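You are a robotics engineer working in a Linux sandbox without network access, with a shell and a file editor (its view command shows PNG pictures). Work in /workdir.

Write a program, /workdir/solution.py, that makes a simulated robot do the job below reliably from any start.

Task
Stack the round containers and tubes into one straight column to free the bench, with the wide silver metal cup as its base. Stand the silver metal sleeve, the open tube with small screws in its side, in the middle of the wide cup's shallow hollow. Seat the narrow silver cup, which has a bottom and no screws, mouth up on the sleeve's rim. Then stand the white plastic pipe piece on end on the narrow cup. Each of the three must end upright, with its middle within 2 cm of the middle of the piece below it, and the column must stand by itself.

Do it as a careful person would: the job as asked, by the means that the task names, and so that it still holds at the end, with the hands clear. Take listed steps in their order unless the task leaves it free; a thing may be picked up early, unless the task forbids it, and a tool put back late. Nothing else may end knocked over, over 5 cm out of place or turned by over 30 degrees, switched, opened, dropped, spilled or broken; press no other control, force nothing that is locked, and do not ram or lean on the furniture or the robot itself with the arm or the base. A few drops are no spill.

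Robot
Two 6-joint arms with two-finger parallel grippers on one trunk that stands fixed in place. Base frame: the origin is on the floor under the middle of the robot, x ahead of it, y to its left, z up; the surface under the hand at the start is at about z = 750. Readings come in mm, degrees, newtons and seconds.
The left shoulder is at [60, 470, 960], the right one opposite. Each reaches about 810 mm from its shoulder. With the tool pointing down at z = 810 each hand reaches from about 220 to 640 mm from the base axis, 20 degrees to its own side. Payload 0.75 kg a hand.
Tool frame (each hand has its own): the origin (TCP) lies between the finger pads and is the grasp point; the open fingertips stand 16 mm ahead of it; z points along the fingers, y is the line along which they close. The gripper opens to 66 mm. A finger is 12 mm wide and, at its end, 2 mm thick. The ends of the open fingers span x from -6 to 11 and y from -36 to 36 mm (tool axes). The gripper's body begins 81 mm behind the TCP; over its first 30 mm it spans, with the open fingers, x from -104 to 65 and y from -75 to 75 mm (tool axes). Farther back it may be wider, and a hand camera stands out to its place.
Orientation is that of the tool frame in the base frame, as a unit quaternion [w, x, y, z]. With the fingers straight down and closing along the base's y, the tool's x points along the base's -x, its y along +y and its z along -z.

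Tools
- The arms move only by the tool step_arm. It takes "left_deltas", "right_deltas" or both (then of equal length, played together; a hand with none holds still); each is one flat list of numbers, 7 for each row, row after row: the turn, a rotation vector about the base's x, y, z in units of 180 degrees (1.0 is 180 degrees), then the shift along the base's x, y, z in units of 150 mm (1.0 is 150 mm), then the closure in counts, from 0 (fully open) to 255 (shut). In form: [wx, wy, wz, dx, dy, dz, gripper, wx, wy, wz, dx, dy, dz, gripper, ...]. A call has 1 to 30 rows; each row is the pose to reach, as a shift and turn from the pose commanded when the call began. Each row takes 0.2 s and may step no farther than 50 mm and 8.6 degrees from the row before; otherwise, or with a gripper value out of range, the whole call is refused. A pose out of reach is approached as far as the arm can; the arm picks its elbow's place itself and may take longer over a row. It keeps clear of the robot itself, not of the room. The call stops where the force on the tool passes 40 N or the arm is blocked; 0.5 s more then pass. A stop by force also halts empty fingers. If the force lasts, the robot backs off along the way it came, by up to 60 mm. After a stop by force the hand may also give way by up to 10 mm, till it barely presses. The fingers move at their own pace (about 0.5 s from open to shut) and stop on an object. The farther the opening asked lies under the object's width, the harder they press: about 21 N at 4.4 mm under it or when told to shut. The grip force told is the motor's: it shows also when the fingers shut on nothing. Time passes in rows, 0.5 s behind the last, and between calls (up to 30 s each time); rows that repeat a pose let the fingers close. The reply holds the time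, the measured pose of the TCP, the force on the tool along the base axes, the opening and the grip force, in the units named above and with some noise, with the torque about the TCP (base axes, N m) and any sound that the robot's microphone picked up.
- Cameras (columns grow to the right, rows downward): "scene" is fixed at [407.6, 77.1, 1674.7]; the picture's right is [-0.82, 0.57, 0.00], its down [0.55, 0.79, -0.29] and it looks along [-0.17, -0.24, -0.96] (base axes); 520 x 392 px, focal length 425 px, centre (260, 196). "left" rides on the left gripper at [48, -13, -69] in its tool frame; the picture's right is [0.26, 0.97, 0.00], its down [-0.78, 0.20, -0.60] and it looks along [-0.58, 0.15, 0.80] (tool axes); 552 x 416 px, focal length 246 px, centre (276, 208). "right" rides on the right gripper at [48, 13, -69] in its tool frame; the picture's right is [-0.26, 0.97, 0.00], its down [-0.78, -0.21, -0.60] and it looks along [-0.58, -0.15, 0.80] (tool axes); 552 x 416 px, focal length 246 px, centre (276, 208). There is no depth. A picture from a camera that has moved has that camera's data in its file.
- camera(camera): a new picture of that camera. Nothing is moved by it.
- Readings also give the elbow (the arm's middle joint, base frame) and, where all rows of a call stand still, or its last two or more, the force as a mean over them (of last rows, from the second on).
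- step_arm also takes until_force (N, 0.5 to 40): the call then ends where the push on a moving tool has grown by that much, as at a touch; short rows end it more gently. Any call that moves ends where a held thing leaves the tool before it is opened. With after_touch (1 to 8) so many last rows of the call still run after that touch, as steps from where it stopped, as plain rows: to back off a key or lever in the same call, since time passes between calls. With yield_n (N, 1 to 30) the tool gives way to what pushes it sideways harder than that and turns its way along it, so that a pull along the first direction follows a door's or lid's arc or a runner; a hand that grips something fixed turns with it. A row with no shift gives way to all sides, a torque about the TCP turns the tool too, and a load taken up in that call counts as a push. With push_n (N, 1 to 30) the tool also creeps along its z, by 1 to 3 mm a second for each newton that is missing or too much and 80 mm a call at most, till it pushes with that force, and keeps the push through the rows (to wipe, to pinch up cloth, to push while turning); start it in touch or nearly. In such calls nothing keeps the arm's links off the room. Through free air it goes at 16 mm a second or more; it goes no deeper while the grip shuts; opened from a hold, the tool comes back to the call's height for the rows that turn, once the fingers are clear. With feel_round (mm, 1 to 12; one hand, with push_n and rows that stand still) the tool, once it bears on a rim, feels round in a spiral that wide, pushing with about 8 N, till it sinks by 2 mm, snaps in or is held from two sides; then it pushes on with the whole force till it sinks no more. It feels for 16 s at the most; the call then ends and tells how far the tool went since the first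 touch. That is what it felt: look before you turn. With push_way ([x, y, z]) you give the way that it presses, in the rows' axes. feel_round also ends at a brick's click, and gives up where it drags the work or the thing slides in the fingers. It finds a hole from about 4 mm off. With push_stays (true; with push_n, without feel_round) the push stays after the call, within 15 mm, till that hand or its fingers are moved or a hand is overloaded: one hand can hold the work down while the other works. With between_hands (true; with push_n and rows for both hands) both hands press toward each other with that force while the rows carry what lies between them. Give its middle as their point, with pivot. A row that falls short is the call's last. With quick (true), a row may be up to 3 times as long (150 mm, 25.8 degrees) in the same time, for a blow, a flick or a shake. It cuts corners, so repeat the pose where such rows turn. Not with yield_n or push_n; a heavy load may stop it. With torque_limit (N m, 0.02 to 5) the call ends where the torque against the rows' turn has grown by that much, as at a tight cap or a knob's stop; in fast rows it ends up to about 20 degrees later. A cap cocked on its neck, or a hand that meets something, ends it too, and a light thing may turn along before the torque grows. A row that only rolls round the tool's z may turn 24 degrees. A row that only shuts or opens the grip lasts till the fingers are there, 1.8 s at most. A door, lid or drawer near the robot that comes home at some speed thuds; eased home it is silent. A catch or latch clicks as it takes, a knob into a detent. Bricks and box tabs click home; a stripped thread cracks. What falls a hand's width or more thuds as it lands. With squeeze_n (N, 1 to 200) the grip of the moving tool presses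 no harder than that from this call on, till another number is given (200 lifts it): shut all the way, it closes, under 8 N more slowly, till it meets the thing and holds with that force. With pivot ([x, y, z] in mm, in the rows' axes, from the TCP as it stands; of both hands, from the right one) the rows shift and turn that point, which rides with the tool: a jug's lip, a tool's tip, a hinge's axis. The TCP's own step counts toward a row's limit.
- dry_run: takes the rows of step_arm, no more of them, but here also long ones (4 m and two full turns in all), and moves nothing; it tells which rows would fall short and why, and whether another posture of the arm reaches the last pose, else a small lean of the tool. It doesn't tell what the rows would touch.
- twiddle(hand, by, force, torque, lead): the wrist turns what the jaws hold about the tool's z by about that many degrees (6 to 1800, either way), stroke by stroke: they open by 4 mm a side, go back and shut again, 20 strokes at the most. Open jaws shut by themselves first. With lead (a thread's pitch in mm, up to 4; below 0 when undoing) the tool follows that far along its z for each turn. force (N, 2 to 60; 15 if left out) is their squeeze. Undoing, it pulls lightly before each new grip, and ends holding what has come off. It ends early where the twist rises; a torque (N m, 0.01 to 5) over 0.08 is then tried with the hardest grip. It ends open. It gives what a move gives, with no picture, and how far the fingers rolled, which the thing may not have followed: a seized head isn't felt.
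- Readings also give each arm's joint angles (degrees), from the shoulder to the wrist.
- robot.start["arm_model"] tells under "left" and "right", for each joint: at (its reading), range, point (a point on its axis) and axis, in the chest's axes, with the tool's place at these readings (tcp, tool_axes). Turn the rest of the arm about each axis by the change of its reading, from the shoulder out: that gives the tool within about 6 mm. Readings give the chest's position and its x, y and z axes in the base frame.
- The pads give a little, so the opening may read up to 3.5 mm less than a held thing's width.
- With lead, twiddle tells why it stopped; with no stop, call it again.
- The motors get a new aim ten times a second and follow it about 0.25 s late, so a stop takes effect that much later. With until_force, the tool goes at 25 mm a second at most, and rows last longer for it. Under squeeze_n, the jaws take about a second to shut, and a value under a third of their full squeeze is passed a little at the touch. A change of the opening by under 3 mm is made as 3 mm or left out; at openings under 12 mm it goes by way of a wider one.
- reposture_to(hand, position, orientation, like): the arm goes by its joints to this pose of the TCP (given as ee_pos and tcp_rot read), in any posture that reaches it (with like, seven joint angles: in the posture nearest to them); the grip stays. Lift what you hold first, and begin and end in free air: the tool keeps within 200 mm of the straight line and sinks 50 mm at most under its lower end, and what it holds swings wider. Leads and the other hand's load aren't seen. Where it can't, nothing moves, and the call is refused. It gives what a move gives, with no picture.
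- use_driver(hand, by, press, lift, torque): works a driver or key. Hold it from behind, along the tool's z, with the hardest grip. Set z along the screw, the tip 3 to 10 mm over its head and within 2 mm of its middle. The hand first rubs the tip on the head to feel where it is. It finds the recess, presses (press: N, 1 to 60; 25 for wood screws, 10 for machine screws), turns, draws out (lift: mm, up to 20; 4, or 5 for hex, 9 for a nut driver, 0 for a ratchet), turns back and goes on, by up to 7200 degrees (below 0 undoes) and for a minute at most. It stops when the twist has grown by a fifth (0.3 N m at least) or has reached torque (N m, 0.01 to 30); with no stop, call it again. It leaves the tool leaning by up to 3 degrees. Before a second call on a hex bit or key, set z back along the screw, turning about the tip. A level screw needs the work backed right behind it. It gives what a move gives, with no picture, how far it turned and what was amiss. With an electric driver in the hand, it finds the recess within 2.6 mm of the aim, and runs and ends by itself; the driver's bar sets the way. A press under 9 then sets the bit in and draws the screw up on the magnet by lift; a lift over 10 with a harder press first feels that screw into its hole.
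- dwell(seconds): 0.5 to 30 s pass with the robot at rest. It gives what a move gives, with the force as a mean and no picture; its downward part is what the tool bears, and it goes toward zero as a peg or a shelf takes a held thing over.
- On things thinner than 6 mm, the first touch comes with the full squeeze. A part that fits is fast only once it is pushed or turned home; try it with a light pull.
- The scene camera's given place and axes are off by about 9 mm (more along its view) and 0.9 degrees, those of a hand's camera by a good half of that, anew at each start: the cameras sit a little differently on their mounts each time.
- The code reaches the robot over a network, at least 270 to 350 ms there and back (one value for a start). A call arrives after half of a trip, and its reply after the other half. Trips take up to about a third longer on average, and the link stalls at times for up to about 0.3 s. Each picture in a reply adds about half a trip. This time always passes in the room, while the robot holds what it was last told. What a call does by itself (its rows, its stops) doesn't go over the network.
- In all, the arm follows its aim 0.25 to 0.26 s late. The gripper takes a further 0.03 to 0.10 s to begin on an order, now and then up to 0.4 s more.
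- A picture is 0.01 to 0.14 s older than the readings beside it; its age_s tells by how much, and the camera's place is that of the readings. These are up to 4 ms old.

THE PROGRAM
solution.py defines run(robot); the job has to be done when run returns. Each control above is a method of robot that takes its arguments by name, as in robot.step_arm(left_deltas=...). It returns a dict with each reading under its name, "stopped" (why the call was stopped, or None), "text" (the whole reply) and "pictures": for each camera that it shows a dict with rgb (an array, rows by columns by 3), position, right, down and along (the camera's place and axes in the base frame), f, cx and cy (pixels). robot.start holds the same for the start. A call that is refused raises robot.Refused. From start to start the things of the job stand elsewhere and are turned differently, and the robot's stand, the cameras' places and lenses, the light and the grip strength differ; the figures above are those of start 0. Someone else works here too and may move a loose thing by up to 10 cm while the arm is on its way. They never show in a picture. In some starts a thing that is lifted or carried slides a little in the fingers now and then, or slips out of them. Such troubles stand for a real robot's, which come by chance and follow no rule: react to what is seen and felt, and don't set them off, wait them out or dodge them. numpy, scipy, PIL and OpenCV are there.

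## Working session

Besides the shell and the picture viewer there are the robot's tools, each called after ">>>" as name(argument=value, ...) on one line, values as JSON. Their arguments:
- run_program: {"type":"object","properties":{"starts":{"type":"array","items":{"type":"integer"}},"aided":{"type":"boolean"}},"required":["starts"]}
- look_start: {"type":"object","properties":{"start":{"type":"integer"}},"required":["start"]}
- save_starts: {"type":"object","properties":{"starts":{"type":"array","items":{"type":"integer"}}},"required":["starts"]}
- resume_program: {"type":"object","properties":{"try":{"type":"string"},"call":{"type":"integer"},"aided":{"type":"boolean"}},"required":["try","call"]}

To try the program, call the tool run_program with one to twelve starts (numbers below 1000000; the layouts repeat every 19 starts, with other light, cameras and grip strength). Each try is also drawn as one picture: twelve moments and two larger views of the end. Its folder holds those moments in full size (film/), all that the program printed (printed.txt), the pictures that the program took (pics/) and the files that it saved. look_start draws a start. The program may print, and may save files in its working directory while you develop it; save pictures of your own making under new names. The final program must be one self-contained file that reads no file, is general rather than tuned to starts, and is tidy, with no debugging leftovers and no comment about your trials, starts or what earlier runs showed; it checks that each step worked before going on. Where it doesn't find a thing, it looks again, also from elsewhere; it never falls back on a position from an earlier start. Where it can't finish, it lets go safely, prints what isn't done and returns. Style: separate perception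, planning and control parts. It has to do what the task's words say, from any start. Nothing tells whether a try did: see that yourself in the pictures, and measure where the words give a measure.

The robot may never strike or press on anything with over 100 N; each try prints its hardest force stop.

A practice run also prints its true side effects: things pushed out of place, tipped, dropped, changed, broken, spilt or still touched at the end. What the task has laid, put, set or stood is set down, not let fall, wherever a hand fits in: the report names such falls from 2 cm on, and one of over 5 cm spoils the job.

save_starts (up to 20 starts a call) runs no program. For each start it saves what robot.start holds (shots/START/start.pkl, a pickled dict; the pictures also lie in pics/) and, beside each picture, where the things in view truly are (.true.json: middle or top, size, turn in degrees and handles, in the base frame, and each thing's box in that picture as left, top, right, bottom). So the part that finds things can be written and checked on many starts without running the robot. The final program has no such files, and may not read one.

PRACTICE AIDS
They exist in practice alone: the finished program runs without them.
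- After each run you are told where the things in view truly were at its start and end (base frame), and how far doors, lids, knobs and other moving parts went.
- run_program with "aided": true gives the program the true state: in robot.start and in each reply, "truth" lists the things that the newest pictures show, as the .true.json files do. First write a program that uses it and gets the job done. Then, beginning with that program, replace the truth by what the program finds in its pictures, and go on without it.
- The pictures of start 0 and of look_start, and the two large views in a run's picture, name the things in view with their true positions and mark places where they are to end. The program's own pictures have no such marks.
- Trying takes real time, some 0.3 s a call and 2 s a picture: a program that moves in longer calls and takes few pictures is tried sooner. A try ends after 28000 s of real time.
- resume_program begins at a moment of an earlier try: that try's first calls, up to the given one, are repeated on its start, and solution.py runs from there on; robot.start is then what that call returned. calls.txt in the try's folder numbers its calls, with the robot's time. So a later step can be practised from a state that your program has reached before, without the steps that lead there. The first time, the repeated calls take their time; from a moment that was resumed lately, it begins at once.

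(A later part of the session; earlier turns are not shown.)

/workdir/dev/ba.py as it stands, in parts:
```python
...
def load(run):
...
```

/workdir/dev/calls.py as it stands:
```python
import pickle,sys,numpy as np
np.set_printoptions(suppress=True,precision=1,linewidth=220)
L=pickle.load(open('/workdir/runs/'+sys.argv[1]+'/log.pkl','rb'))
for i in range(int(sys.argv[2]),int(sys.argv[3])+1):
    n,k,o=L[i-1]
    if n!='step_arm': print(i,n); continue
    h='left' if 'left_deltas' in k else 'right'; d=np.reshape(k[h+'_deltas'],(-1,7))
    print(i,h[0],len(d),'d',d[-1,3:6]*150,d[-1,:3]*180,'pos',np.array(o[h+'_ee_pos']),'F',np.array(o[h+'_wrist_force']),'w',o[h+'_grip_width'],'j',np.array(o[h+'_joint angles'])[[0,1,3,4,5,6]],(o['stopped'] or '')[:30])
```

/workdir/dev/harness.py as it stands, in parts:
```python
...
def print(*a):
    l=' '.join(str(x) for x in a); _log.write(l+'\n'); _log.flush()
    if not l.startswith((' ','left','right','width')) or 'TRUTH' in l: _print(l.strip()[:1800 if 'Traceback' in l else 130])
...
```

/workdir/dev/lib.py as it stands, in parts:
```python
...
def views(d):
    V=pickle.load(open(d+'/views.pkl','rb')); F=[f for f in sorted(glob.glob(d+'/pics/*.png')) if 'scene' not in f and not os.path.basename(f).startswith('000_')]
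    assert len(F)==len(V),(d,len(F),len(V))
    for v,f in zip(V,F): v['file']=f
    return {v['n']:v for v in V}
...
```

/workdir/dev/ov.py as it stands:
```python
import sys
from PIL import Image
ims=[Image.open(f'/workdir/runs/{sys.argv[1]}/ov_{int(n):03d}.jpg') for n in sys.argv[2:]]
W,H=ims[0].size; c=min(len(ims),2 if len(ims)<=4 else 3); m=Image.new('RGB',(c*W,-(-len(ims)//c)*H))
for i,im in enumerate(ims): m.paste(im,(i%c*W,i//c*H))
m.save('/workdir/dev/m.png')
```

View /workdir/dev/m.png

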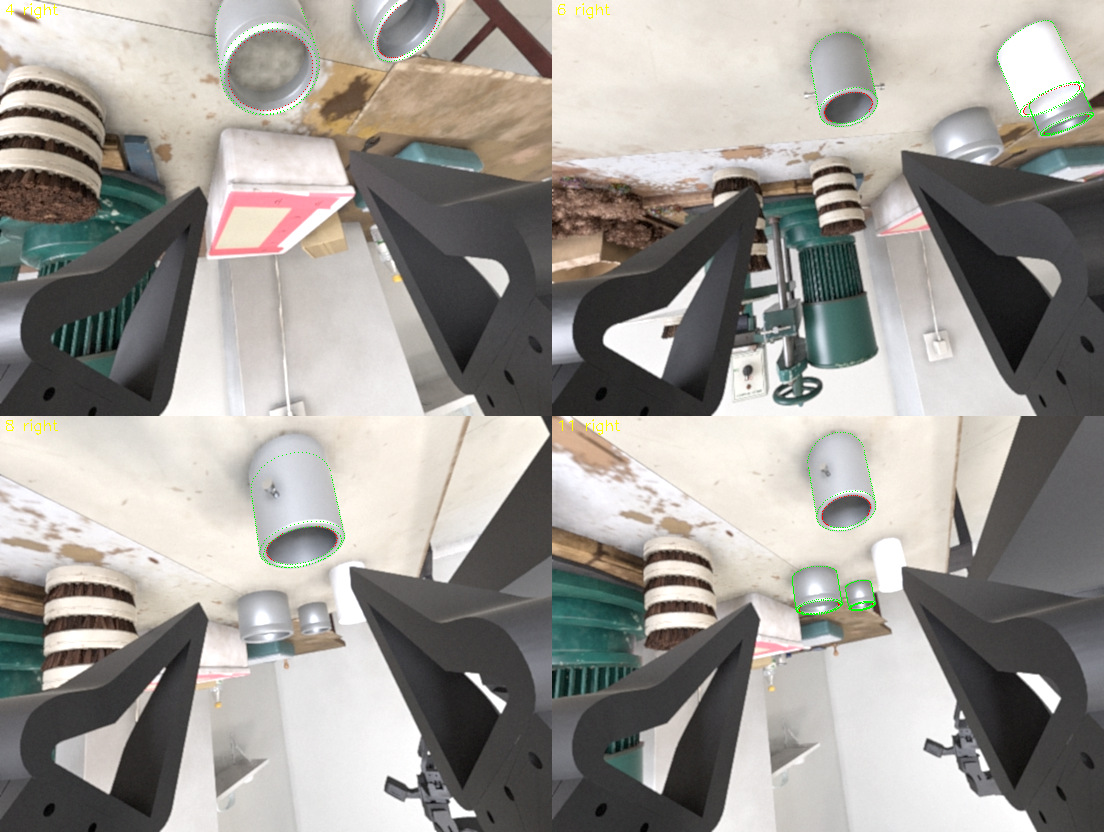

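```bash
cd /workdir && cat dev/t_id.py; grep -v "settle" runs/020_start9/log.txt | awk '/Looking again/{c++} c<1' | tail -22 | cut -c1-190; echo; grep -v "settle" runs/020_start17/log.txt | awk '/Looking again/{c++} c<1' | tail -12 | cut -c1-190
```

```text
exec(open('/workdir/dev/lib.py').read())
import time
ok=0;wrong=0;miss=0
for s in range(0,59):
    st=pickle.load(open(f'/workdir/shots/{s}/start.pkl','rb'))
    T={TN[t['name']]:np.array(t['centre']) for c in ('scene','left','right') for t in json.load(open(f'/workdir/shots/{s}/pics/000_{c}.true.json'))['things'] if t['name'] in TN}
    p=Picture(st['pictures']['scene'],campose(st['pictures']['scene']))
    f=identify(p,{sh:750+sh.height for sh in COLUMN},20,2*DEG)
    for sh in COLUMN:
        if sh not in f: miss+=1; continue
        if sh in T and np.linalg.norm((f[sh].piece.top-T[sh])[:2])<40: ok+=1
        else:
            wrong+=1; print(s,sh.name,f[sh].piece.top,'%.2f'%f[sh].score,[k.name for k,v in T.items() if np.linalg.norm((f[sh].piece.top-v)[:2])<40])
print(ok,wrong,miss)
   [68] fit narrow cup d=78 slack 1.5 top [496.67 -20.79 898.23] shift [-0.02  0.   -0.  ] axis [-0.11  0.23 57.3 ] m0.72 b0.55 seen0.86
   [68] fit narrow cup d=78 slack 1.5 top [496.69 -20.83 898.21] shift [-1.    1.09  0.72] axis [-0.1   0.22 57.3 ] m0.72 b0.55 seen0.86
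   [68] fit narrow cup d=79 slack 1.5 top [497.49 -21.82 898.09] shift [-0.07 -0.06 -0.17] axis [-0.58  0.52 57.29] m0.64 b0.40 seen0.90
   [68] fit narrow cup d=78 slack 1.5 top [496.86 -21.24 897.96] shift [-0.96  0.82  0.5 ] axis [ 0.12 -0.22 57.3 ] m0.64 b0.37 seen0.88
   [68] fit narrow cup d=77 slack 1.5 top [496.17 -20.24 897.75] shift [-0.25  0.26  0.22] axis [-3.06  3.49 57.11] m0.27 b0.30 seen0.85
   lower [ 0.17  0.7  -0.09] [-0.11  0.23] [ 4.5 -4.5  6.1]
   [72] fit narrow cup d=156 slack 9.0 top [498.21 -21.76 899.12] shift [ 1.44 -0.76  0.8 ] axis [-0.54  0.3  57.29] m0.89 b0.60 seen1.00
      absorb narrow cup True [ 1.43 -0.76  0.8 ] [-0.3  -0.54] chi2 1.4 -> [497.44 -21.34 898.4 ]
   [75] fit narrow cup d=216 slack 4.2 top [497.27 -22.52 897.01] shift [-0.18 -1.18 -1.38] axis [ 0.38  0.09 57.29] m0.70 b0.70 seen1.00
      absorb narrow cup True [-0.17 -1.17 -1.38] [-0.09  0.38] chi2 1.5 -> [497.04 -21.7  898.3 ]
   [77] identify pipe piece d=242 [389.69 -52.28 823.95] [ 0.   -0.01  1.  ] m0.70 b0.75 seen1.00 ('off', array([-3.47, -3.95, -0.55]))
      absorb pipe piece True [ 5.28 12.92  0.65] [0.51 0.25] chi2 1.9 -> [389.79 -52.71 823.28]
right 35.0 21.666768005052234 False 3.2841152859919305 None 7.1385817490824435
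   [79] fit pipe piece d=153 slack 4.0 top [389.26 -52.12 823.75] shift [-0.53  0.58  0.47] axis [ 0.27 -0.4  57.29] m0.67 b0.72 seen1.00
      absorb pipe piece True [-0.53  0.59  0.47] [0.4  0.27] chi2 1.6 -> [389.75 -52.5  823.21]
right 35.0 21.683404613688325 False 3.296813806195497 None 7.1385817490824435
   [81] fit pipe piece d=127 slack 4.0 top [389.47 -52.32 823.39] shift [-0.29  0.18  0.19] axis [ 0.06 -0.04 57.3 ] m0.48 b0.71 seen1.00
      absorb pipe piece True [-0.29  0.18  0.19] [0.04 0.06] chi2 0.3 -> [389.71 -52.43 823.2 ]
   [83] fit pipe piece d=105 slack 4.0 top [390.13 -52.54 822.85] shift [ 0.42 -0.11 -0.35] axis [ 0.47  0.03 57.29] m0.85 b0.71 seen1.00
      absorb pipe piece True [ 0.43 -0.11 -0.35] [-0.03  0.47] chi2 1.3 -> [389.88 -52.4  823.23]
   [91] fit pipe piece d=78 slack 4.0 top [389.7  -52.22 823.77] shift [-0.17  0.18  0.53] axis [ 0.2  -0.07 57.3 ] m0.44 b0.54 seen1.00
   [91] fit pipe piece d=78 slack 12.0 top [389.71 -52.22 823.76] shift [-0.17  0.18  0.53] axis [ 0.2  -0.07 57.3 ] m0.44 b0.54 seen1.00

left 35.0 -5.390472625056866 False 3.691648956669592 None 4.652763185994813
   [77] identify pipe piece d=157 [369.33 156.28 823.19] [-0. -0.  1.] m0.64 b0.77 seen1.00 ('off', array([-5.54,  0.3 , -1.31]))
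      absorb pipe piece True [-0.36  0.02  0.13] [ 0.03 -0.2 ] chi2 0.2 -> [369.59 156.26 823.08]
left 35.0 -5.3992570268367786 False 3.6953030972351693 None 4.652763185994813
   [79] fit pipe piece d=131 slack 4.0 top [369.45 156.19 823.44] shift [-0.15 -0.07  0.36] axis [-0.13  0.06 57.3 ] m0.59 b0.76 seen1.00
      absorb pipe piece True [-0.15 -0.07  0.36] [-0.06 -0.13] chi2 0.3 -> [369.57 156.24 823.07]
   [81] fit pipe piece d=109 slack 4.0 top [369.07 156.65 823.17] shift [-0.5  0.4  0.1] axis [-0.11  0.09 57.3 ] m0.52 b0.70 seen1.00
      absorb pipe piece True [-0.5  0.4  0.1] [-0.09 -0.11] chi2 1.1 -> [369.54 156.33 823.17]
   [91] fit pipe piece d=82 slack 4.0 top [368.88 156.17 823.92] shift [-0.66 -0.16  0.75] axis [-0.35  0.08 57.29] m0.31 b0.65 seen1.00
   [91] fit pipe piece d=82 slack 12.0 top [368.88 156.16 823.92] shift [-0.67 -0.16  0.75] axis [-0.35  0.07 57.29] m0.31 b0.65 seen1.00
   [94] identify pipe piece d=159 [369.72 156.31 823.35] [-0. -0.  1.] m0.63 b0.77 seen1.00 ('off', array([-5.14,  0.34, -1.15]))
      absorb pipe piece True [ 0.   -0.    0.18] [ 0.05 -0.22] chi2 0.2 -> [369.7  156.35 823.14]
```

```bash
cd /workdir && grep -v "settle" runs/020_start6/log.txt | awk '/STOPPED/{c++} c>=1' | head -30 | cut -c1-190; echo ======; grep -v "settle" runs/020_start8/log.txt | awk '/STOPPED/{c++} c>=1' | head -70 | cut -c1-190
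```

```text
   [52] STOPPED stopped in row 10 (left hand): the held thing left the tool; the commanded pose is now the measured one
Looking again: the left arm was stopped (stopped in row 10 (left hand): the held thing left the tool; the commanded pose is now the measured one).
   [58] identify narrow cup d=292 [476.39  57.9  800.36] [0. 0. 1.] m0.77 b0.73 seen1.00 ('off', array([ 6.31, -2.15, -1.64]))
      absorb narrow cup True [ 0.   -0.   -0.19] [-0.12  0.17] chi2 0.1 -> [476.44  57.93 800.53]
Looking again: no hand can take the narrow cup where it is.
   [59] identify narrow cup d=779 [489.97  58.46 803.89] [-0.01 -0.02  1.  ] m0.76 b0.58 seen1.00 ('off', array([20.18, -1.15,  1.9 ]))
   [61] identify narrow cup d=248 [475.41  58.31 801.67] [-0.  0.  1.] m0.89 b0.62 seen0.61 ('off', array([ 5.43, -1.78, -0.33]))
      absorb narrow cup True [-14.56  -0.15   1.14] [-0.19 -0.04] chi2 1.1 -> [475.98  58.63 800.53]
   [61] fit sleeve d=222 slack 4.2 top [486.1  -52.33 846.41] shift [ 0.07  0.37 -0.11] axis [ 0.2  -0.43 57.29] m1.02 b0.88 seen1.00
      absorb sleeve True [ 0.07  0.37 -0.11] [0.43 0.2 ] chi2 0.4 -> [486.07 -52.74 846.55]
Looking again: no hand can take the narrow cup where it is.
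   [62] identify narrow cup d=781 [489.6   58.67 802.13] [-0.01 -0.01  1.  ] m0.96 b0.62 seen1.00 ('off', array([19.88, -1.  ,  0.13]))
   [64] identify narrow cup d=248 [475.66  57.94 801.18] [0. 0. 1.] m0.94 b0.65 seen0.56 ('off', array([ 5.6 , -2.08, -0.82]))
      absorb narrow cup True [-13.94  -0.74   0.63] [-0.04  0.12] chi2 0.8 -> [476.21  58.04 800.55]
   [64] fit sleeve d=220 slack 4.0 top [486.19 -52.81 846.76] shift [ 0.   -0.08  0.21] axis [ 0.24 -0.4  57.29] m1.01 b0.88 seen1.00
      absorb sleeve True [ 0.   -0.08  0.21] [0.4  0.24] chi2 0.5 -> [486.22 -52.78 846.62]
Looking again: no hand can take the narrow cup where it is.
   [65] identify narrow cup d=781 [489.6   58.74 801.9 ] [-0.01 -0.01  1.  ] m0.95 b0.63 seen1.00 ('off', array([19.88, -0.97, -0.09]))
   [67] identify narrow cup d=246 [475.74  58.44 801.57] [0. 0. 1.] m0.92 b0.61 seen0.58 ('off', array([ 5.71, -1.68, -0.43]))
      absorb narrow cup True [-13.87  -0.31   0.96] [-0.26  0.05] chi2 0.9 -> [476.53  58.59 800.61]
   [67] fit sleeve d=220 slack 4.0 top [486.68 -52.45 846.28] shift [ 0.36  0.32 -0.33] axis [ 0.08 -0.44 57.29] m1.01 b0.88 seen1.00
      absorb sleeve True [ 0.36  0.32 -0.33] [0.44 0.08] chi2 1.5 -> [486.33 -52.78 846.66]
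Looking again: no hand can take the narrow cup where it is.
The sleeve stands 2 mm from the middle of the wide cup.
Not done: the narrow cup does not stand in the middle of the sleeve.
Not done: the pipe piece does not stand in the middle of the narrow cup.
calls 68 clock 132.4 cpu 29
======
   [22] STOPPED stopped in row 13 (right hand): the held thing left the tool; the commanded pose is now the measured one
Looking again: the right arm was stopped (stopped in row 13 (right hand): the held thing left the tool; the commanded pose is now the measured one).
   [28] identify pipe piece d=377 [413.45  38.72 820.16] [-0.  0.  1.] m1.08 b0.88 seen1.00 ('off', array([ 0.51, -7.32, -4.34]))
   [28] identify narrow cup d=423 [399.54 138.37 798.55] [-0.01  0.    1.  ] m1.04 b0.83 seen1.00 ('off', array([ 0.69, -7.65, -3.45]))
   [28] identify wide cup d=285 [247.34 -45.41 813.57] [0. 0. 1.] m0.96 b0.83 seen1.00 ('off', array([-1.67, -5.55, -2.43]))
      absorb pipe piece True [-1.75  0.37 -3.87] [-0.06 -0.1 ] chi2 5.1 -> [416.03  38.91 823.61]
      absorb narrow cup True [-0.55 -0.53  0.18] [ 0.08 -0.67] chi2 1.0 -> [403.56 139.34 800.5 ]
      absorb wide cup True [-0.15  0.17  0.01] [-0.11 -0.28] chi2 0.3 -> [250.53 -44.41 814.48]
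   [29] find_fallen sleeve d=564 [ 542.57 -358.4   775.97] [-0.94 -0.34  0.05] m0.00 b0.68 seen0.00 ('off', array([ 251.73, -344.  ,   -3.64]))
   [29] find_fallen sleeve d=588 [ 597.84 -328.47  776.15] [0.8  0.6  0.02] m0.00 b0.61 seen0.00 ('off', array([ 253.01, -343.02,   -2.53]))
   [29] find_fallen sleeve d=362 [334.01  18.67 775.37] [-0.13  0.99  0.06] m0.00 b0.38 seen0.00 ('off', array([17.96, -8.03, -4.44]))
   [29] find_fallen sleeve d=460 [ 446.35 -264.49  774.42] [-0.19  0.98  0.02] m0.18 b0.33 seen1.00 ('off', array([ 132.2 , -290.92,   -4.28]))
   [29] find_fallen sleeve d=499 [ 463.64 -326.83  775.59] [ 0.36 -0.93 -0.05] m0.00 b0.31 seen0.00 ('off', array([ 132.41, -293.98,   -0.71]))
   [29] find_fallen sleeve d=500 [ 470.14 -323.9   778.17] [ 0.48 -0.88 -0.03] m0.00 b0.30 seen0.00 ('off', array([ 135.22, -292.75,    1.13]))
   [29] find_fallen sleeve d=550 [ 568.4  -287.35  774.84] [0.94 0.35 0.02] m0.00 b0.25 seen0.00 ('off', array([ 219.37, -294.2 ,   -3.64]))
   [29] find_fallen sleeve d=542 [ 557.11 -288.34  774.8 ] [0.87 0.5  0.04] m0.00 b0.23 seen0.00 ('off', array([ 210.23, -299.73,   -4.29]))
      absorb sleeve True [ 0.   -0.   -0.51] [-1.   2.8] chi2 0.7 -> [ 539.31 -356.48  776.5 ]
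   ends 0.9520302166362188
   [31] fit sleeve d=205 slack 9.9 top [ 537.81 -352.31  792.38] shift [-1.5   4.17 15.89] axis [-53.42 -20.69  -1.17] m0.36 b0.17 seen1.00
   [31] fit sleeve d=203 slack 12.0 top [ 536.07 -352.46  793.98] shift [-3.24  4.03 17.49] axis [-53.44 -20.6   -1.66] m0.53 b0.16 seen1.00
Looking again: the sleeve is not where it was.
   [38] find_fallen sleeve d=458 [616.79 -65.22 777.53] [ 0.98 -0.19  0.04] m0.00 b0.43 seen0.00 ('off', array([266.36, -55.41,  -1.63]))
   [38] find_fallen sleeve d=402 [ 578.36 -137.88  776.1 ] [ 0.95 -0.33  0.02] m0.00 b0.42 seen0.00 ('off', array([ 229.06, -123.77,   -2.38]))
   [38] find_fallen sleeve d=397 [ 519.72 -122.42  776.64] [-0.98  0.18  0.  ] m0.00 b0.38 seen0.00 ('off', array([ 230.19, -124.11,   -1.42]))
   [38] find_fallen sleeve d=377 [ 501.34 -150.56  778.99] [-1.    0.04  0.03] m0.00 b0.37 seen0.00 ('off', array([ 212.3 , -147.95,    0.14]))
   [38] find_fallen sleeve d=318 [ 521.01 -383.85  778.23] [ 0.65 -0.76 -0.  ] m0.00 b0.34 seen0.00 ('off', array([ 180.89, -356.27,    0.38]))
   [38] find_fallen sleeve d=384 [ 565.14 -165.19  776.04] [ 0.88 -0.48 -0.03] m0.00 b0.33 seen0.00 ('off', array([ 217.94, -146.34,   -1.15]))
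   [38] find_fallen sleeve d=447 [555.24 -57.44 775.28] [-1.   -0.02 -0.  ] m0.41 b0.31 seen0.50 ('off', array([266.24, -52.82,  -2.65]))
   [38] find_fallen sleeve d=361 [ 547.96 -201.07  778.21] [-0.16 -0.99 -0.03] m0.17 b0.22 seen1.00 ('off', array([ 233.05, -166.5 ,    0.99]))
   [41] find_fallen sleeve d=381 [ 568.12 -135.92  775.55] [ 0.03 -1.    0.01] m0.32 b0.42 seen0.89 ('off', array([ 247.27, -100.93,   -2.77]))
   [41] find_fallen sleeve d=373 [ 522.1  -129.67  775.43] [-0.76  0.65 -0.  ] m0.00 b0.39 seen0.00 ('off', array([ 225.61, -145.88,   -2.46]))
   [41] find_fallen sleeve d=338 [ 570.31 -355.76  775.48] [ 0.2  -0.98  0.01] m0.00 b0.35 seen0.00 ('off', array([ 244.01, -321.41,   -2.84]))
   [41] find_fallen sleeve d=314 [ 482.19 -299.56  776.2 ] [-0.17  0.98  0.02] m0.00 b0.33 seen0.00 ('off', array([ 167.51, -326.1 ,   -2.37]))
   [41] find_fallen sleeve d=363 [ 559.81 -156.68  782.37] [ 0.94 -0.33 -0.01] m0.00 b0.32 seen0.00 ('off', array([ 210.53, -142.52,    4.65]))
   [41] find_fallen sleeve d=427 [544.82 -44.94 773.98] [-0.64  0.77  0.03] m0.00 b0.31 seen0.00 ('off', array([244.53, -64.85,  -4.92]))
   [41] find_fallen sleeve d=419 [547.11 -56.99 775.46] [-0.64  0.77 -0.01] m0.00 b0.30 seen0.00 ('off', array([246.86, -76.88,  -2.31]))
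   [41] find_fallen sleeve d=378 [ 502.39 -107.58  779.18] [ 0.16 -0.99  0.01] m0.06 b0.29 seen0.57 ('off', array([177.49, -72.97,   1.01]))
   [44] find_fallen sleeve d=365 [ 458.7  -173.05  777.56] [-0.01 -1.   -0.01] m0.04 b0.49 seen0.74 ('off', array([ 139.06, -138.06,   -0.06]))
   [44] find_fallen sleeve d=388 [ 537.59 -435.39  774.96] [-0.23 -0.97 -0.03] m0.00 b0.49 seen0.00 ('off', array([ 224.78, -401.26,   -2.06]))
   [44] find_fallen sleeve d=419 [ 556.51 -145.02  777.48] [-0.86 -0.51 -0.01] m0.13 b0.45 seen0.47 ('off', array([ 263.21, -125.28,   -0.24]))
   [44] find_fallen sleeve d=395 [ 574.04 -379.18  776.41] [ 0.03  1.   -0.03] m0.22 b0.42 seen1.00 ('off', array([ 253.01, -406.14,   -0.61]))
   [44] find_fallen sleeve d=396 [ 457.31 -106.87  777.48] [-0.02 -1.   -0.01] m0.07 b0.36 seen0.71 ('off', array([137.86, -71.87,  -0.15]))
   [44] find_fallen sleeve d=385 [ 562.51 -289.08  777.7 ] [-0.04  1.    0.04] m0.00 b0.34 seen0.00 ('off', array([ 243.62, -316.03,   -1.67]))
   [44] find_fallen sleeve d=431 [400.91 -28.94 778.43] [-0.13 -0.99  0.02] m0.05 b0.29 seen0.60 ('off', array([84.9 ,  5.79, -0.08]))
   [44] find_fallen sleeve d=385 [ 558.6  -390.41  780.34] [-0.87  0.49 -0.  ] m0.17 b0.29 seen1.00 ('off', array([ 265.68, -401.49,    2.48]))
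   [47] find_fallen sleeve d=369 [ 557.78 -338.02  777.66] [0.51 0.86 0.02] m0.34 b0.39 seen1.00 ('off', array([ 222.02, -360.7 ,   -0.99]))
   [47] find_fallen sleeve d=368 [ 584.08 -310.    778.28] [ 0.66  0.75 -0.03] m0.00 b0.35 seen0.00 ('off', array([ 243.67, -329.31,    1.2 ]))
   [47] find_fallen sleeve d=405 [ 552.54 -410.28  777.51] [-0.17 -0.99  0.02] m0.00 b0.32 seen0.00 ('off', array([ 237.72, -375.72,   -0.97]))
   [47] find_fallen sleeve d=465 [ 627.33 -453.8   773.56] [ 0.64 -0.77  0.01] m0.00 b0.30 seen0.00 ('off', array([ 287.46, -426.01,   -4.69]))
   [47] find_fallen sleeve d=318 [ 516.54 -209.77  773.22] [ 0.65 -0.76  0.02] m0.00 b0.30 seen0.00 ('off', array([ 176.34, -182.27,   -5.49]))
   [47] find_fallen sleeve d=457 [ 616.08 -453.85  778.4 ] [ 0.49 -0.87  0.02] m0.00 b0.30 seen0.00 ('off', array([ 280.8 , -422.88,   -0.1 ]))
   [47] find_fallen sleeve d=409 [ 561.07 -412.95  778.92] [ 0.03 -1.    0.01] m0.00 b0.26 seen0.00 ('off', array([ 240.29, -377.96,    0.68]))
   [47] find_fallen sleeve d=448 [482.94 157.75 774.54] [-0.98 -0.2  -0.02] m0.20 b0.24 seen0.68 ('off', array([193.34, 167.8 ,  -2.74]))
   [50] find_fallen sleeve d=451 [297.13  -8.87 776.01] [-1.   -0.08 -0.06] m0.00 b0.94 seen0.03 ('off', array([ 7.98, -2.55, -0.08]))
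   [50] find_fallen sleeve d=449 [295.18 -11.09 776.94] [-0.98 -0.17 -0.  ] m0.00 b0.83 seen0.00 ('off', array([ 5.71, -1.73, -1.02]))
   [50] find_fallen sleeve d=447 [297.27 -13.15 777.7 ] [-0.96 -0.28  0.02] m0.07 b0.55 seen0.43 ('off', array([ 6.98, -0.36, -1.07]))
   [50] find_fallen sleeve d=397 [ 447.87 -446.14  776.87] [-0.02  1.    0.06] m0.14 b0.38 seen0.54 ('off', array([ 128.36, -473.09,   -2.9 ]))
   [50] find_fallen sleeve d=457 [303.83  -1.48 776.98] [-0.99  0.15 -0.02] m0.28 b0.32 seen0.31 ('off', array([14.48, -2.09, -0.48]))
   [50] find_fallen sleeve d=433 [ 525.53 -263.55  778.54] [ 0.34 -0.94 -0.02] m0.00 b0.31 seen0.00 ('off', array([ 195.13, -230.35,    1.02]))
   [50] find_fallen sleeve d=415 [ 454.9  -173.    775.94] [-0.13 -0.99 -0.03] m0.21 b0.27 seen1.00 ('off', array([ 138.87, -138.27,   -1.11]))
   [50] find_fallen sleeve d=424 [ 452.39 -141.04  779.75] [ 0.04  1.   -0.05] m0.00 b0.24 seen0.00 ('off', array([ 131.11, -167.98,    3.24]))
      absorb sleeve True [-0.   -0.   -0.49] [ 0.26 -3.51] chi2 0.6 -> [295.26  -8.24 776.46]
   ends -1.5187213287171177
Looking again: no hand can take the sleeve where it is.
   [53] identify pipe piece d=321 [416.49  40.2  822.55] [-0.01 -0.    1.  ] m1.04 b0.93 seen1.00 ('off', array([ 3.77, -5.62, -1.95]))
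   [53] identify narrow cup d=378 [404.05 140.79 800.17] [-0.01 -0.01  1.  ] m1.05 b0.85 seen0.68 ('off', array([ 5.29, -5.02, -1.83]))
      absorb pipe piece True [ 0.5   1.43 -0.91] [ 0.27 -0.43] chi2 1.2 -> [416.09  39.01 823.45]
      absorb narrow cup True [ 0.66  0.53 -0.43] [ 0.34 -0.48] chi2 0.9 -> [403.73 139.49 800.38]
   [54] find_fallen sleeve d=461 [336.94 273.09 778.22] [ 1.   -0.09  0.01] m0.00 b0.55 seen0.00 ('off', array([-13.94, 279.78,  -0.14]))
   [54] find_fallen sleeve d=424 [ 527.5  -187.89  776.38] [-0.34 -0.94  0.04] m0.00 b0.55 seen0.00 ('off', array([ 217.99, -154.74,   -2.77]))
```

```bash
cd /workdir && grep -v "settle\|absorb\|slack 1.5" runs/020_start1/log.txt | awk '/left the tool/{c++} c>=1' | grep -v "find_fallen" | head -60 | cut -c1-170; python - <<'EOF'
import pickle
V=pickle.load(open('/workdir/runs/020_start1/views.pkl','rb')); last=None
for v in V:
    for t in v['truth']:
        if t['name'] in('metal sleeve','narrow metal cup'):
            k=(t['name'],t['centre'],t['tilt'])
            if not v['held'] and v['n']<200: print(v['n'],k,end='; ') if k!=globals().get(t['name']) else 0
            globals()[t['name']]=k
EOF
```

```text
   [37] STOPPED stopped in row 9 (right hand): the held thing left the tool; the commanded pose is now the measured one
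Looking again: the right arm was stopped (stopped in row 9 (right hand): the held thing left the tool; the commanded pose is now the measured one).
   [43] identify wide cup d=300 [399.87 -66.58 814.24] [-0.    0.01  1.  ] m0.81 b0.75 seen1.00 ('off', array([-1.08, -4.78, -1.76]))
   ends 2.531541581980834
   [46] identify wide cup d=364 [ 586.82 -333.69  818.33] [-0.04  0.02  1.  ] m0.86 b0.34 seen1.00 ('off', array([ 187.07, -272.41,    2.36]))
   [46] fit sleeve d=260 slack 4.0 top [ 501.46 -225.92  779.96] shift [ 0.5  -1.71  1.75] axis [ 47.39 -32.19   0.82] m0.00 b0.75 seen0.00
   ends 2.1827964771606863
   [49] identify wide cup d=237 [399.51 -65.73 813.94] [-0.    0.01  1.  ] m0.74 b0.73 seen0.83 ('off', array([-1.49, -4.14, -2.06]))
   [49] fit sleeve d=246 slack 4.0 top [ 499.63 -223.46  780.5 ] shift [-1.27  0.8   2.06] axis [ 47.63 -31.85  -0.03] m0.00 b0.72 seen0.00
   ends 5.312395379115689
right -14.999999999999998 0.0 True 11.683185589333652 None 0.0
   [51] identify wide cup d=187 [401.41 -66.27 815.87] [-0.    0.01  1.  ] m0.73 b0.77 seen0.68 ('off', array([ 0.44, -4.44, -0.13]))
   [51] fit sleeve d=166 slack 4.0 top [ 499.43 -224.19  779.4 ] shift [-0.63 -0.08  1.14] axis [ 47.33 -32.29  -0.23] m0.00 b0.80 seen0.00
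   ends 7.948623740126001
right -14.999999999999998 0.0 True 11.523980232524558 None 0.0
   [54] fit sleeve d=140 slack 4.0 top [ 499.79 -224.37  779.78] shift [-0.03 -0.27  1.48] axis [ 47.47 -32.09   0.35] m0.00 b0.85 seen0.00
   ends 10.342504840478608
   [57] fit sleeve d=122 slack 4.0 top [ 499.93 -223.87  779.55] shift [0.22 0.2  1.23] axis [ 47.44 -32.12   0.6 ] m0.00 b0.87 seen0.00
   ends 12.66180233879599
   [62] fit sleeve d=82 slack 4.0 top [ 499.61 -224.46  779.11] shift [-0.03 -0.48  0.88] axis [ 47.26 -32.38   1.15] m0.00 b0.94 seen0.00
   ends 13.573653033520996
width 54.8 held [57.11  0.   24.17] [0.97 0.   0.26]
   seat [ 431.52 -176.52  778.23] 75.9211896272176 90.0
   [65] STOPPED stopped in row 17 (right hand): the held thing left the tool; the commanded pose is now the measured one
Looking again: the right arm was stopped (stopped in row 17 (right hand): the held thing left the tool; the commanded pose is now the measured one).
   [71] identify wide cup d=332 [401.8  -63.99 816.14] [-0.   -0.01  1.  ] m0.73 b0.73 seen1.00 ('off', array([ 0.95, -1.77,  0.14]))
   ends -3.7410411171490834
   [74] identify narrow cup d=507 [472.57 132.85 801.24] [ 0.01 -0.01  1.  ] m0.86 b0.64 seen1.00 ('off', array([  8.44, -11.87,  -0.76]))
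   [74] identify wide cup d=326 [401.83 -65.65 814.78] [-0.    0.01  1.  ] m0.83 b0.59 seen1.00 ('off', array([ 0.84, -4.12, -1.22]))
   [74] identify pipe piece d=643 [606.84 265.14 825.75] [0.01 0.02 1.  ] m0.82 b0.57 seen1.00 ('off', array([277.42, 149.22,   1.26]))
   [74] fit sleeve d=216 slack 14.9 top [ 447.21 -234.89  777.46] shift [-0.67  1.96 -1.02] axis [ 15.58 -55.14   0.05] m0.98 b0.70 seen1.00
   ends 6.309213376626921
   [77] fit sleeve d=236 slack 4.0 top [ 449.04 -237.51  776.93] shift [ 1.15 -1.27 -1.54] axis [ 15.25 -55.23  -0.35] m1.00 b0.73 seen1.00
   ends 10.026032223311416
right -29.999999999999996 0.0 False 6.869193835220823 None 0.0
   [79] fit sleeve d=160 slack 4.0 top [ 447.17 -237.23  776.75] shift [-0.62 -0.87 -1.84] axis [ 15.41 -55.17  -1.15] m0.99 b0.60 seen1.00
   ends 13.174032913872292
right -29.999999999999996 0.0 False 6.864876775343262 None 0.0
   [82] fit sleeve d=129 slack 4.0 top [ 447.57 -236.27  777.38] shift [-0.35  0.09 -1.2 ] axis [ 15.6  -55.12  -1.02] m1.01 b0.62 seen1.00
   ends 16.49003914454471
   [86] fit sleeve d=114 slack 4.0 top [ 447.63 -236.52  777.71] shift [-0.16 -0.08 -0.76] axis [ 15.66 -55.1   -1.19] m0.91 b0.72 seen1.00
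   ends 19.808615064120854
   [96] fit sleeve d=78 slack 4.0 top [ 444.42 -238.13  778.  ] shift [-3.23 -1.59 -0.33] axis [ 16.98 -54.7    1.39] m0.00 b0.40 seen0.00
   [96] fit sleeve d=75 slack 12.0 top [ 441.38 -238.15  781.41] shift [-6.26 -1.61  3.08] axis [ 15.37 -55.19   0.94] m0.00 b0.46 seen0.00
Looking again: the sleeve is not where it was.
   [102] identify wide cup d=328 [401.01 -65.54 818.08] [-0.01  0.    1.  ] m0.74 b0.70 seen0.62 ('off', array([ 0.34, -3.63,  2.08]))
   [105] identify wide cup d=374 [400.3  -68.26 816.57] [-0.01 -0.    1.  ] m0.83 b0.57 seen0.65 ('off', array([-0.25, -6.15,  0.57]))
   [108] identify wide cup d=286 [401.42 -67.29 816.16] [-0.01  0.    1.  ] m0.86 b0.79 seen1.00 ('off', array([ 0.63, -5.43,  0.16]))
   [120] identify wide cup d=331 [402.08 -69.6  816.14] [-0.  0.  1.] m0.87 b0.77 seen1.00 ('off', array([ 1.24, -7.61,  0.14]))
   [120] identify narrow cup d=475 [470.19 133.79 803.5 ] [0. 0. 1.] m1.00 b0.74 seen0.76 ('off', array([  6.15, -11.34,   1.5 ]))
   [123] identify wide cup d=474 [401.   -69.79 815.3 ] [-0.    0.01  1.  ] m0.96 b0.65 seen1.00 ('off', array([ 0.14, -8.07, -0.7 ]))
   [126] identify narrow cup d=545 [470.3  138.81 802.43] [-0.    0.01  1.  ] m1.05 b0.75 seen1.00 ('off', array([ 6.36, -6.54,  0.43]))
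   [126] identify wide cup d=398 [401.72 -66.54 815.56] [-0. -0.  1.] m0.83 b0.80 seen1.00 ('off', array([ 0.88, -4.4 , -0.44]))
   [130] identify wide cup d=317 [393.83 -57.82 812.35] [0.01 0.   1.  ] m1.00 b0.76 seen1.00 ('off', array([-7.55,  4.15, -3.65]))
   [130] identify narrow cup d=323 [456.32 150.23 799.07] [ 0.03 -0.01  1.  ] m0.80 b0.81 seen1.00 ('off', array([-8.37,  5.48, -2.92]))
   ends 1.5598155757773307
   [137] fit sleeve d=240 slack 9.5 top [ 622.85 -275.35  779.39] shift [11.01 -6.48  0.84] axis [-49.12 -29.48  -0.99] m0.36 b0.17 seen0.46
   [137] fit sleeve d=222 slack 12.0 top [ 612.39 -276.31  794.33] shift [ 0.55 -7.43 15.77] axis [-47.73 -31.69   0.29] m0.27 b0.18 seen0.47
Looking again: the sleeve is not where it was.
   [152] identify wide cup d=376 [399.43 -62.64 818.77] [-0.01 -0.01  1.  ] m0.87 b0.55 seen0.58 ('off', array([-1.09, -0.31,  2.77]))
4 ('metal sleeve', [392.0, -281.0, 781.0], 0); 4 ('narrow metal cup', [464.0, 145.0, 776.0], 0); 14 ('metal sleeve', [434.0, -220.0, 781.0], 0); 43 ('metal sleeve', [479.0, -199.0, 778.0], 90); 71 ('metal sleeve', [443.0, -201.0, 777.0], 90); 96 ('metal sleeve', [438.0, -202.0, 778.0], 90); 99 ('metal sleeve', [440.0, -202.0, 778.0], 90); 
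```

```bash
cd /workdir && python dev/calls.py 020_start1 33 42 | cut -c1-200; python dev/calls.py 020_start8 18 23 | cut -c1-200;  python dev/calls.py 020_start6 49 52 | cut -c1-200; grep -n "STOPPED" runs/020_start1/log.txt runs/020_start16/log.txt runs/020_start8/log.txt| cut -c1-110; python dev/ov.py 020_start1 43 62 71 96 99 102
```

```text
33 camera
34 r 3 d [0. 0. 0.] [0. 0. 0.] pos [ 431.4 -211.4  805.6] F [-7.6 -3.8  3.9] w 54.1 j [ 32.3  25.8 107.7  11.   32.2 -44.6] 
35 r 6 d [ 4.4  2.1 44.9] [ 1.1 -1.8 -0.5] pos [ 432.4 -211.2  833.1] F [ -2.2  -1.1 -11.3] w 54.1 j [ 32.3  22.4 106.7   9.4  36.4 -42.6] 
36 camera
37 r 19 d [-91.4 223.   53.9] [  3.6   1.9 -24. ] pos [ 402.9 -129.3  889.5] F [6.5 7.7 1.8] w 0.0 j [ 44.4  21.   96.1   1.5  47.5 -16.5] stopped in row 9 (right hand):
38 r 9 d [-1.4 -8.2 45.2] [ 0.7 -1.  -0.6] pos [ 401.3 -139.8  922.4] F [-0.4 -0.2 -8.8] w 0.0 j [ 43.5  17.1  95.2   1.6  52.5 -16.6] 
39 r 5 d [ -6.1 -12.4  47.9] [-0.2 -0.1 -0.5] pos [ 394.9 -149.1  972.4] F [ 3.2  3.3 -5.7] w 0.0 j [ 43.4  12.2  92.4   1.   60.4 -16. ] 
40 r 3 d [0. 0. 0.] [0. 0. 0.] pos [ 395.3 -148.7  974.6] F [-2.8 -0.5 -8. ] w 66.0 j [ 43.3  12.   92.2   1.2  60.5 -15.8] 
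41 camera
42 r 8 d [-26.6  -0.7  58.7] [  1.    2.3 -29.9] pos [ 371.8 -150.2 1032.2] F [-0.2 -0.7 -8.6] w 66.0 j [49.   8.8 85.4 -7.7 73.7 21.8] 
18 camera
19 r 3 d [0. 0. 0.] [0. 0. 0.] pos [382.4 -65.7 805.7] F [-1.6 -2.6  3.3] w 55.1 j [ 55.6  37.5  85.4 -14.6  48.2  66.1] 
20 r 6 d [ 2.1  3.8 50.1] [ 2.  -1.3  0.4] pos [380.3 -66.2 831.1] F [  0.5   0.8 -11. ] w 55.1 j [ 55.6  34.9  84.5 -13.4  51.9  64.2] 
21 camera
22 r 19 d [-202.1   69.4   65.3] [ 0.1 -2.4 54.6] pos [239.5 -15.  892.2] F [1.5 5.8 2.9] w 0.0 j [70.8 22.3 93.5 -7.5 50.  36.7] stopped in row 13 (right hand)
23 r 9 d [-8.3 -4.9 44.8] [ 1.2 -0.3  0.4] pos [232.3 -21.5 923.1] F [ 1.2  2.5 -8.1] w 0.0 j [71.3 18.7 92.7 -6.9 54.9 36.3] 
49 l 5 d [  2.5  -1.8 -13.2] [0.2 0.1 0. ] pos [491.   77.2 796.8] F [-18.   13.2   2.6] w 65.9 j [40.8 48.8 65.1  5.8 53.6  0.4] 
50 camera
51 l 3 d [0. 0. 0.] [0. 0. 0.] pos [491.6  77.  797. ] F [-12.9  10.3   3.8] w 61.0 j [40.7 48.9 65.   5.8 53.6  0.4] 
52 l 16 d [ -2.1  -1.1 119.5] [-1.7 -1.5 -1.2] pos [490.2  76.4 860.8] F [ 7.3 -5.8  1.8] w 0.0 j [40.7 43.8 61.8  5.7 62.   0.4] stopped in row 10 (left hand):
runs/020_start1/log.txt:70:   [37] STOPPED stopped in row 9 (right hand): the held thing left the tool; the co
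runs/020_start1/log.txt:120:   [65] STOPPED stopped in row 17 (right hand): the held thing left the tool; the 
runs/020_start1/log.txt:755:   [362] STOPPED stopped in row 4 (right hand): the force on the tool passed its l
runs/020_start1/log.txt:773:   [372] STOPPED stopped in row 5 (right hand): the force on the tool passed its l
runs/020_start1/log.txt:790:   [381] STOPPED stopped in row 6 (right hand): the force on the tool passed its l
runs/020_start1/log.txt:807:   [390] STOPPED stopped in row 4 (right hand): the force on the tool passed its l
runs/020_start1/log.txt:829:   [404] STOPPED stopped in row 2 (right hand): the force on the tool passed its l
runs/020_start1/log.txt:851:   [418] STOPPED stopped in row 3 (right hand): the force on the tool passed its l
runs/020_start1/log.txt:873:   [432] STOPPED stopped in row 3 (right hand): the force on the tool passed its l
runs/020_start16/log.txt:57:   [37] STOPPED stopped in row 9 (right hand): the held thing left the tool; the c
runs/020_start8/log.txt:40:   [22] STOPPED stopped in row 13 (right hand): the held thing left the tool; the c
runs/020_start8/log.txt:312:   [118] STOPPED stopped in row 29 (right hand): the force on the tool passed its 
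runs/020_start8/log.txt:349:   [133] STOPPED stopped in row 17 (right hand): the force on the tool passed its 
runs/020_start8/log.txt:351:   [134] STOPPED stopped in row 4 (right hand): the force on the tool passed its l
runs/020_start8/log.txt:353:   [135] STOPPED stopped in row 4 (right hand): the force on the tool passed its l
runs/020_start8/log.txt:355:   [136] STOPPED stopped in row 4 (right hand): the force on the tool passed its l
runs/020_start8/log.txt:357:   [137] STOPPED stopped in row 4 (right hand): the force on the tool passed its l
runs/020_start8/log.txt:359:   [138] STOPPED stopped in row 4 (right hand): the force on the tool passed its l
runs/020_start8/log.txt:361:   [139] STOPPED stopped in row 4 (right hand): the force on the tool passed its l
```

View /workdir/dev/m.png

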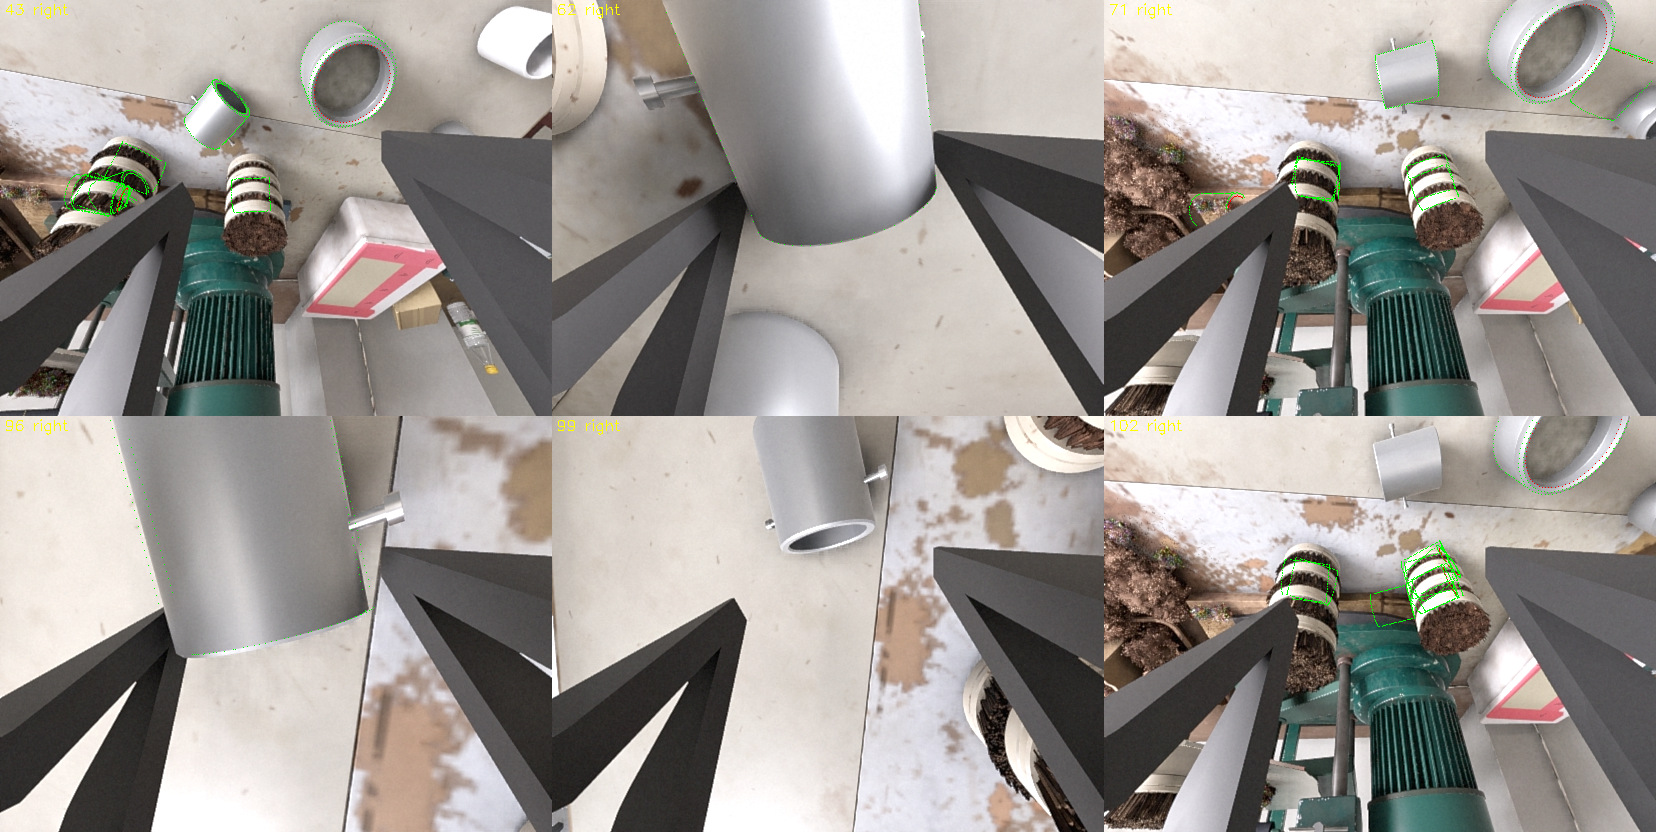

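```bash
cd /workdir && sed -n 690,775p runs/020_start1/log.txt | grep -v "settle\|absorb\|slack 1.5\|find_fallen" | cut -c1-170; python dev/calls.py 020_start1 360 364 | cut -c1-200; echo =====;  sed -n 285,352p runs/020_start8/log.txt | grep -v "settle\|absorb\|slack 1.5\|find_fallen" | cut -c1-170; python dev/calls.py 020_start8 116 119 | cut -c1-200;python dev/calls.py 020_start8 131 135 | cut -c1-200
```

```text
   [349] identify wide cup d=333 [397.98 -62.67 816.89] [-0.   -0.01  1.  ] m0.89 b0.73 seen1.00 ('off', array([-2.89, -0.42,  0.89]))
   [349] identify narrow cup d=316 [299.25 -48.6  802.04] [-0.01 -0.01  1.  ] m0.78 b0.78 seen1.00 ('off', array([-2.52,  1.58,  0.04]))
   [352] identify narrow cup d=404 [298.13 -48.88 802.64] [-0.01 -0.    1.  ] m0.98 b0.64 seen1.00 ('off', array([-3.73,  1.13,  0.64]))
   ends 2.673542414526743
   [355] identify wide cup d=322 [398.71 -62.49 818.05] [-0.    0.01  1.  ] m0.85 b0.61 seen1.00 ('off', array([-2.23, -0.82,  2.05]))
   [355] identify narrow cup d=374 [299.72 -47.91 803.02] [0.   0.01 1.  ] m0.80 b0.64 seen1.00 ('off', array([-2.33,  1.87,  1.02]))
   [355] fit sleeve d=210 slack 4.0 top [ 440.09 -232.18  780.53] shift [3.78 2.87 1.6 ] axis [ 18.55 -54.2   -1.1 ] m0.47 b0.26 seen1.00
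   [355] fit sleeve d=211 slack 12.0 top [ 443.59 -231.8   779.04] shift [7.29 3.25 0.11] axis [ 16.72 -54.8    0.18] m0.99 b0.62 seen1.00
   ends 5.148390288004128
   [358] fit sleeve d=235 slack 4.0 top [ 444.96 -234.25  778.18] shift [ 1.39 -2.51 -0.75] axis [ 16.15 -54.97  -0.26] m1.00 b0.71 seen1.00
   ends 8.095362174308914
right -29.999999999999996 0.0 False 5.220885110723244 None 0.0
   [360] fit sleeve d=162 slack 4.0 top [ 443.57 -232.73  777.87] shift [ 0.29 -0.59 -1.15] axis [ 16.14 -54.96  -1.15] m1.01 b0.62 seen1.00
   ends 11.73838717218576
right -29.999999999999996 0.0 False 5.22800523221433 None 0.0
   [362] STOPPED stopped in row 4 (right hand): the force on the tool passed its limit at 40 N (the readings are from after the stop); the commanded pose is now the measu
Looking again: the right arm was stopped (stopped in row 4 (right hand): the force on the tool passed its limit at 40 N (the readings are from after the stop); the comman
   [365] identify narrow cup d=377 [295.89 -45.91 803.33] [0.01 0.01 1.  ] m0.81 b0.66 seen1.00 ('off', array([-6.29,  3.85,  1.34]))
   [365] identify wide cup d=324 [395.4  -60.38 818.24] [0.   0.01 1.  ] m0.77 b0.63 seen1.00 ('off', array([-5.67,  1.34,  2.24]))
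   [365] fit sleeve d=211 slack 4.0 top [ 443.17 -231.46  779.23] shift [-0.59  1.06  0.22] axis [ 16.41 -54.9    0.05] m0.98 b0.68 seen1.00
   ends 14.02699251231652
   [368] fit sleeve d=233 slack 4.0 top [ 444.76 -233.38  778.07] shift [ 1.44 -1.22 -1.03] axis [ 16.04 -55.    -0.36] m0.99 b0.70 seen1.00
   ends 17.124480518915366
right -29.999999999999996 0.0 False 5.229202024106829 None 0.0
   [370] fit sleeve d=162 slack 4.0 top [ 442.91 -232.66  777.54] shift [-0.34 -0.42 -1.59] axis [ 16.23 -54.94  -1.12] m1.01 b0.60 seen1.00
   ends 20.5592984040615
right -29.999999999999996 0.0 False 5.230153501081424 None 0.0
   [372] STOPPED stopped in row 5 (right hand): the force on the tool passed its limit at 40 N (the readings are from after the stop); the commanded pose is now the measu
Looking again: the right arm was stopped (stopped in row 5 (right hand): the force on the tool passed its limit at 40 N (the readings are from after the stop); the comman
   [375] identify wide cup d=323 [395.54 -61.   817.3 ] [0.   0.01 1.  ] m0.88 b0.59 seen1.00 ('off', array([-5.57,  0.59,  1.3 ]))
360 camera
361 r 5 d [ -6.1   9.3 -29.6] [-0.   1.4 -0.4] pos [ 465.  -256.5  853.7] F [-11.1  -6.9  32.5] w 66.0 j [16.7 26.5 98.  32.6 55.4 67.2] 
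362 r 7 d [-12.4  -2.8 -27.8] [-1.9  4.1 -1. ] pos [ 466.2 -256.4  854.2] F [-5.2 -2.5  0.4] w 66.0 j [16.7 26.4 98.  32.3 55.1 67. ] stopped in row 4 (right hand):
363 r 30 d [ -1.5 -18.8 126.2] [  0.3 -49.4 105.3] pos [ 466.9 -273.3  969.2] F [13.2  4.3 -0.5] w 66.0 j [ 16.3  17.   87.6  22.9  73.4 -36.3] 
364 r 18 d [ -4.1  -9.3 -76.2] [  0.3 -19.6  56.6] pos [ 462.9 -284.1  911.3] F [2.9 0.6 6. ] w 66.0 j [  15.8   20.3   93.7   22.1   66.4 -100.7] 
=====
   [113] identify pipe piece d=381 [412.01  43.6  823.57] [-0.01 -0.    1.  ] m1.08 b0.91 seen1.00 ('off', array([-0.76, -2.36, -0.93]))
   [113] identify wide cup d=295 [246.45 -45.74 819.96] [-0.   -0.04  1.  ] m0.83 b0.71 seen0.62 ('off', array([-2.42, -4.51,  3.99]))
   ends 0.20793365129833377
   [118] STOPPED stopped in row 29 (right hand): the force on the tool passed its limit at 40 N (the readings are from after the stop); the commanded pose is now the meas
Looking again: the right arm was stopped (stopped in row 29 (right hand): the force on the tool passed its limit at 40 N (the readings are from after the stop); the comma
Looking again: no hand can take the sleeve where it is.
   ends -0.008721716405430069
   [133] STOPPED stopped in row 17 (right hand): the force on the tool passed its limit at 48 N (the readings are from after the stop); the commanded pose is now the meas
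Looking again: the right arm was stopped (stopped in row 17 (right hand): the force on the tool passed its limit at 48 N (the readings are from after the stop); the comma
   [134] STOPPED stopped in row 4 (right hand): the force on the tool passed its limit at 47 N (the readings are from after the stop); the commanded pose is now the measu
Looking again: the right arm was stopped (stopped in row 4 (right hand): the force on the tool passed its limit at 47 N (the readings are from after the stop); the comman
116 camera
117 camera
118 r 29 d [ 204.5 -245.1  -95.9] [  23.6   42.7 -102.4] pos [ 578.4 -369.3  985. ] F [11.6 -0.2  6.4] w 64.8 j [-0.9 36.1 56.8 32.9 89.7 78.8] stopped in row 29 (right hand)
119 r 21 d [-45.2   0.    2.9] [-0.2  1.5 -0.1] pos [ 531.5 -369.6  996.7] F [0.3 0.2 5.2] w 66.0 j [-0.9 25.5 72.3 32.6 86.4 77.3] 
131 camera
132 camera
133 r 21 d [ 217.4 -205.8 -121.6] [ 15.6 -22.3  63.1] pos [ 558.1 -490.5  988.9] F [11.9 -6.6  8.3] w 58.7 j [-15.3  31.2  65.1  34.1  90.2 -92.5] stopped in row 17 (right hand)
134 r 7 d [ 40.8 -30.7 -84.5] [ 1.7 -5.   0.3] pos [ 558.5 -492.3  988.2] F [11.  -5.9  9.4] w 58.3 j [-15.8  31.9  64.4  34.9  91.1 -95.9] stopped in row 4 (right hand):
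135 r 7 d [ 40.4 -28.9 -83.9] [ 1.  -3.5 -2.5] pos [ 558.8 -492.8  988.7] F [13.1 -6.4  9.4] w 58.0 j [-16.1  32.4  63.8  35.6  91.9 -96.6] stopped in row 4 (right hand):
```

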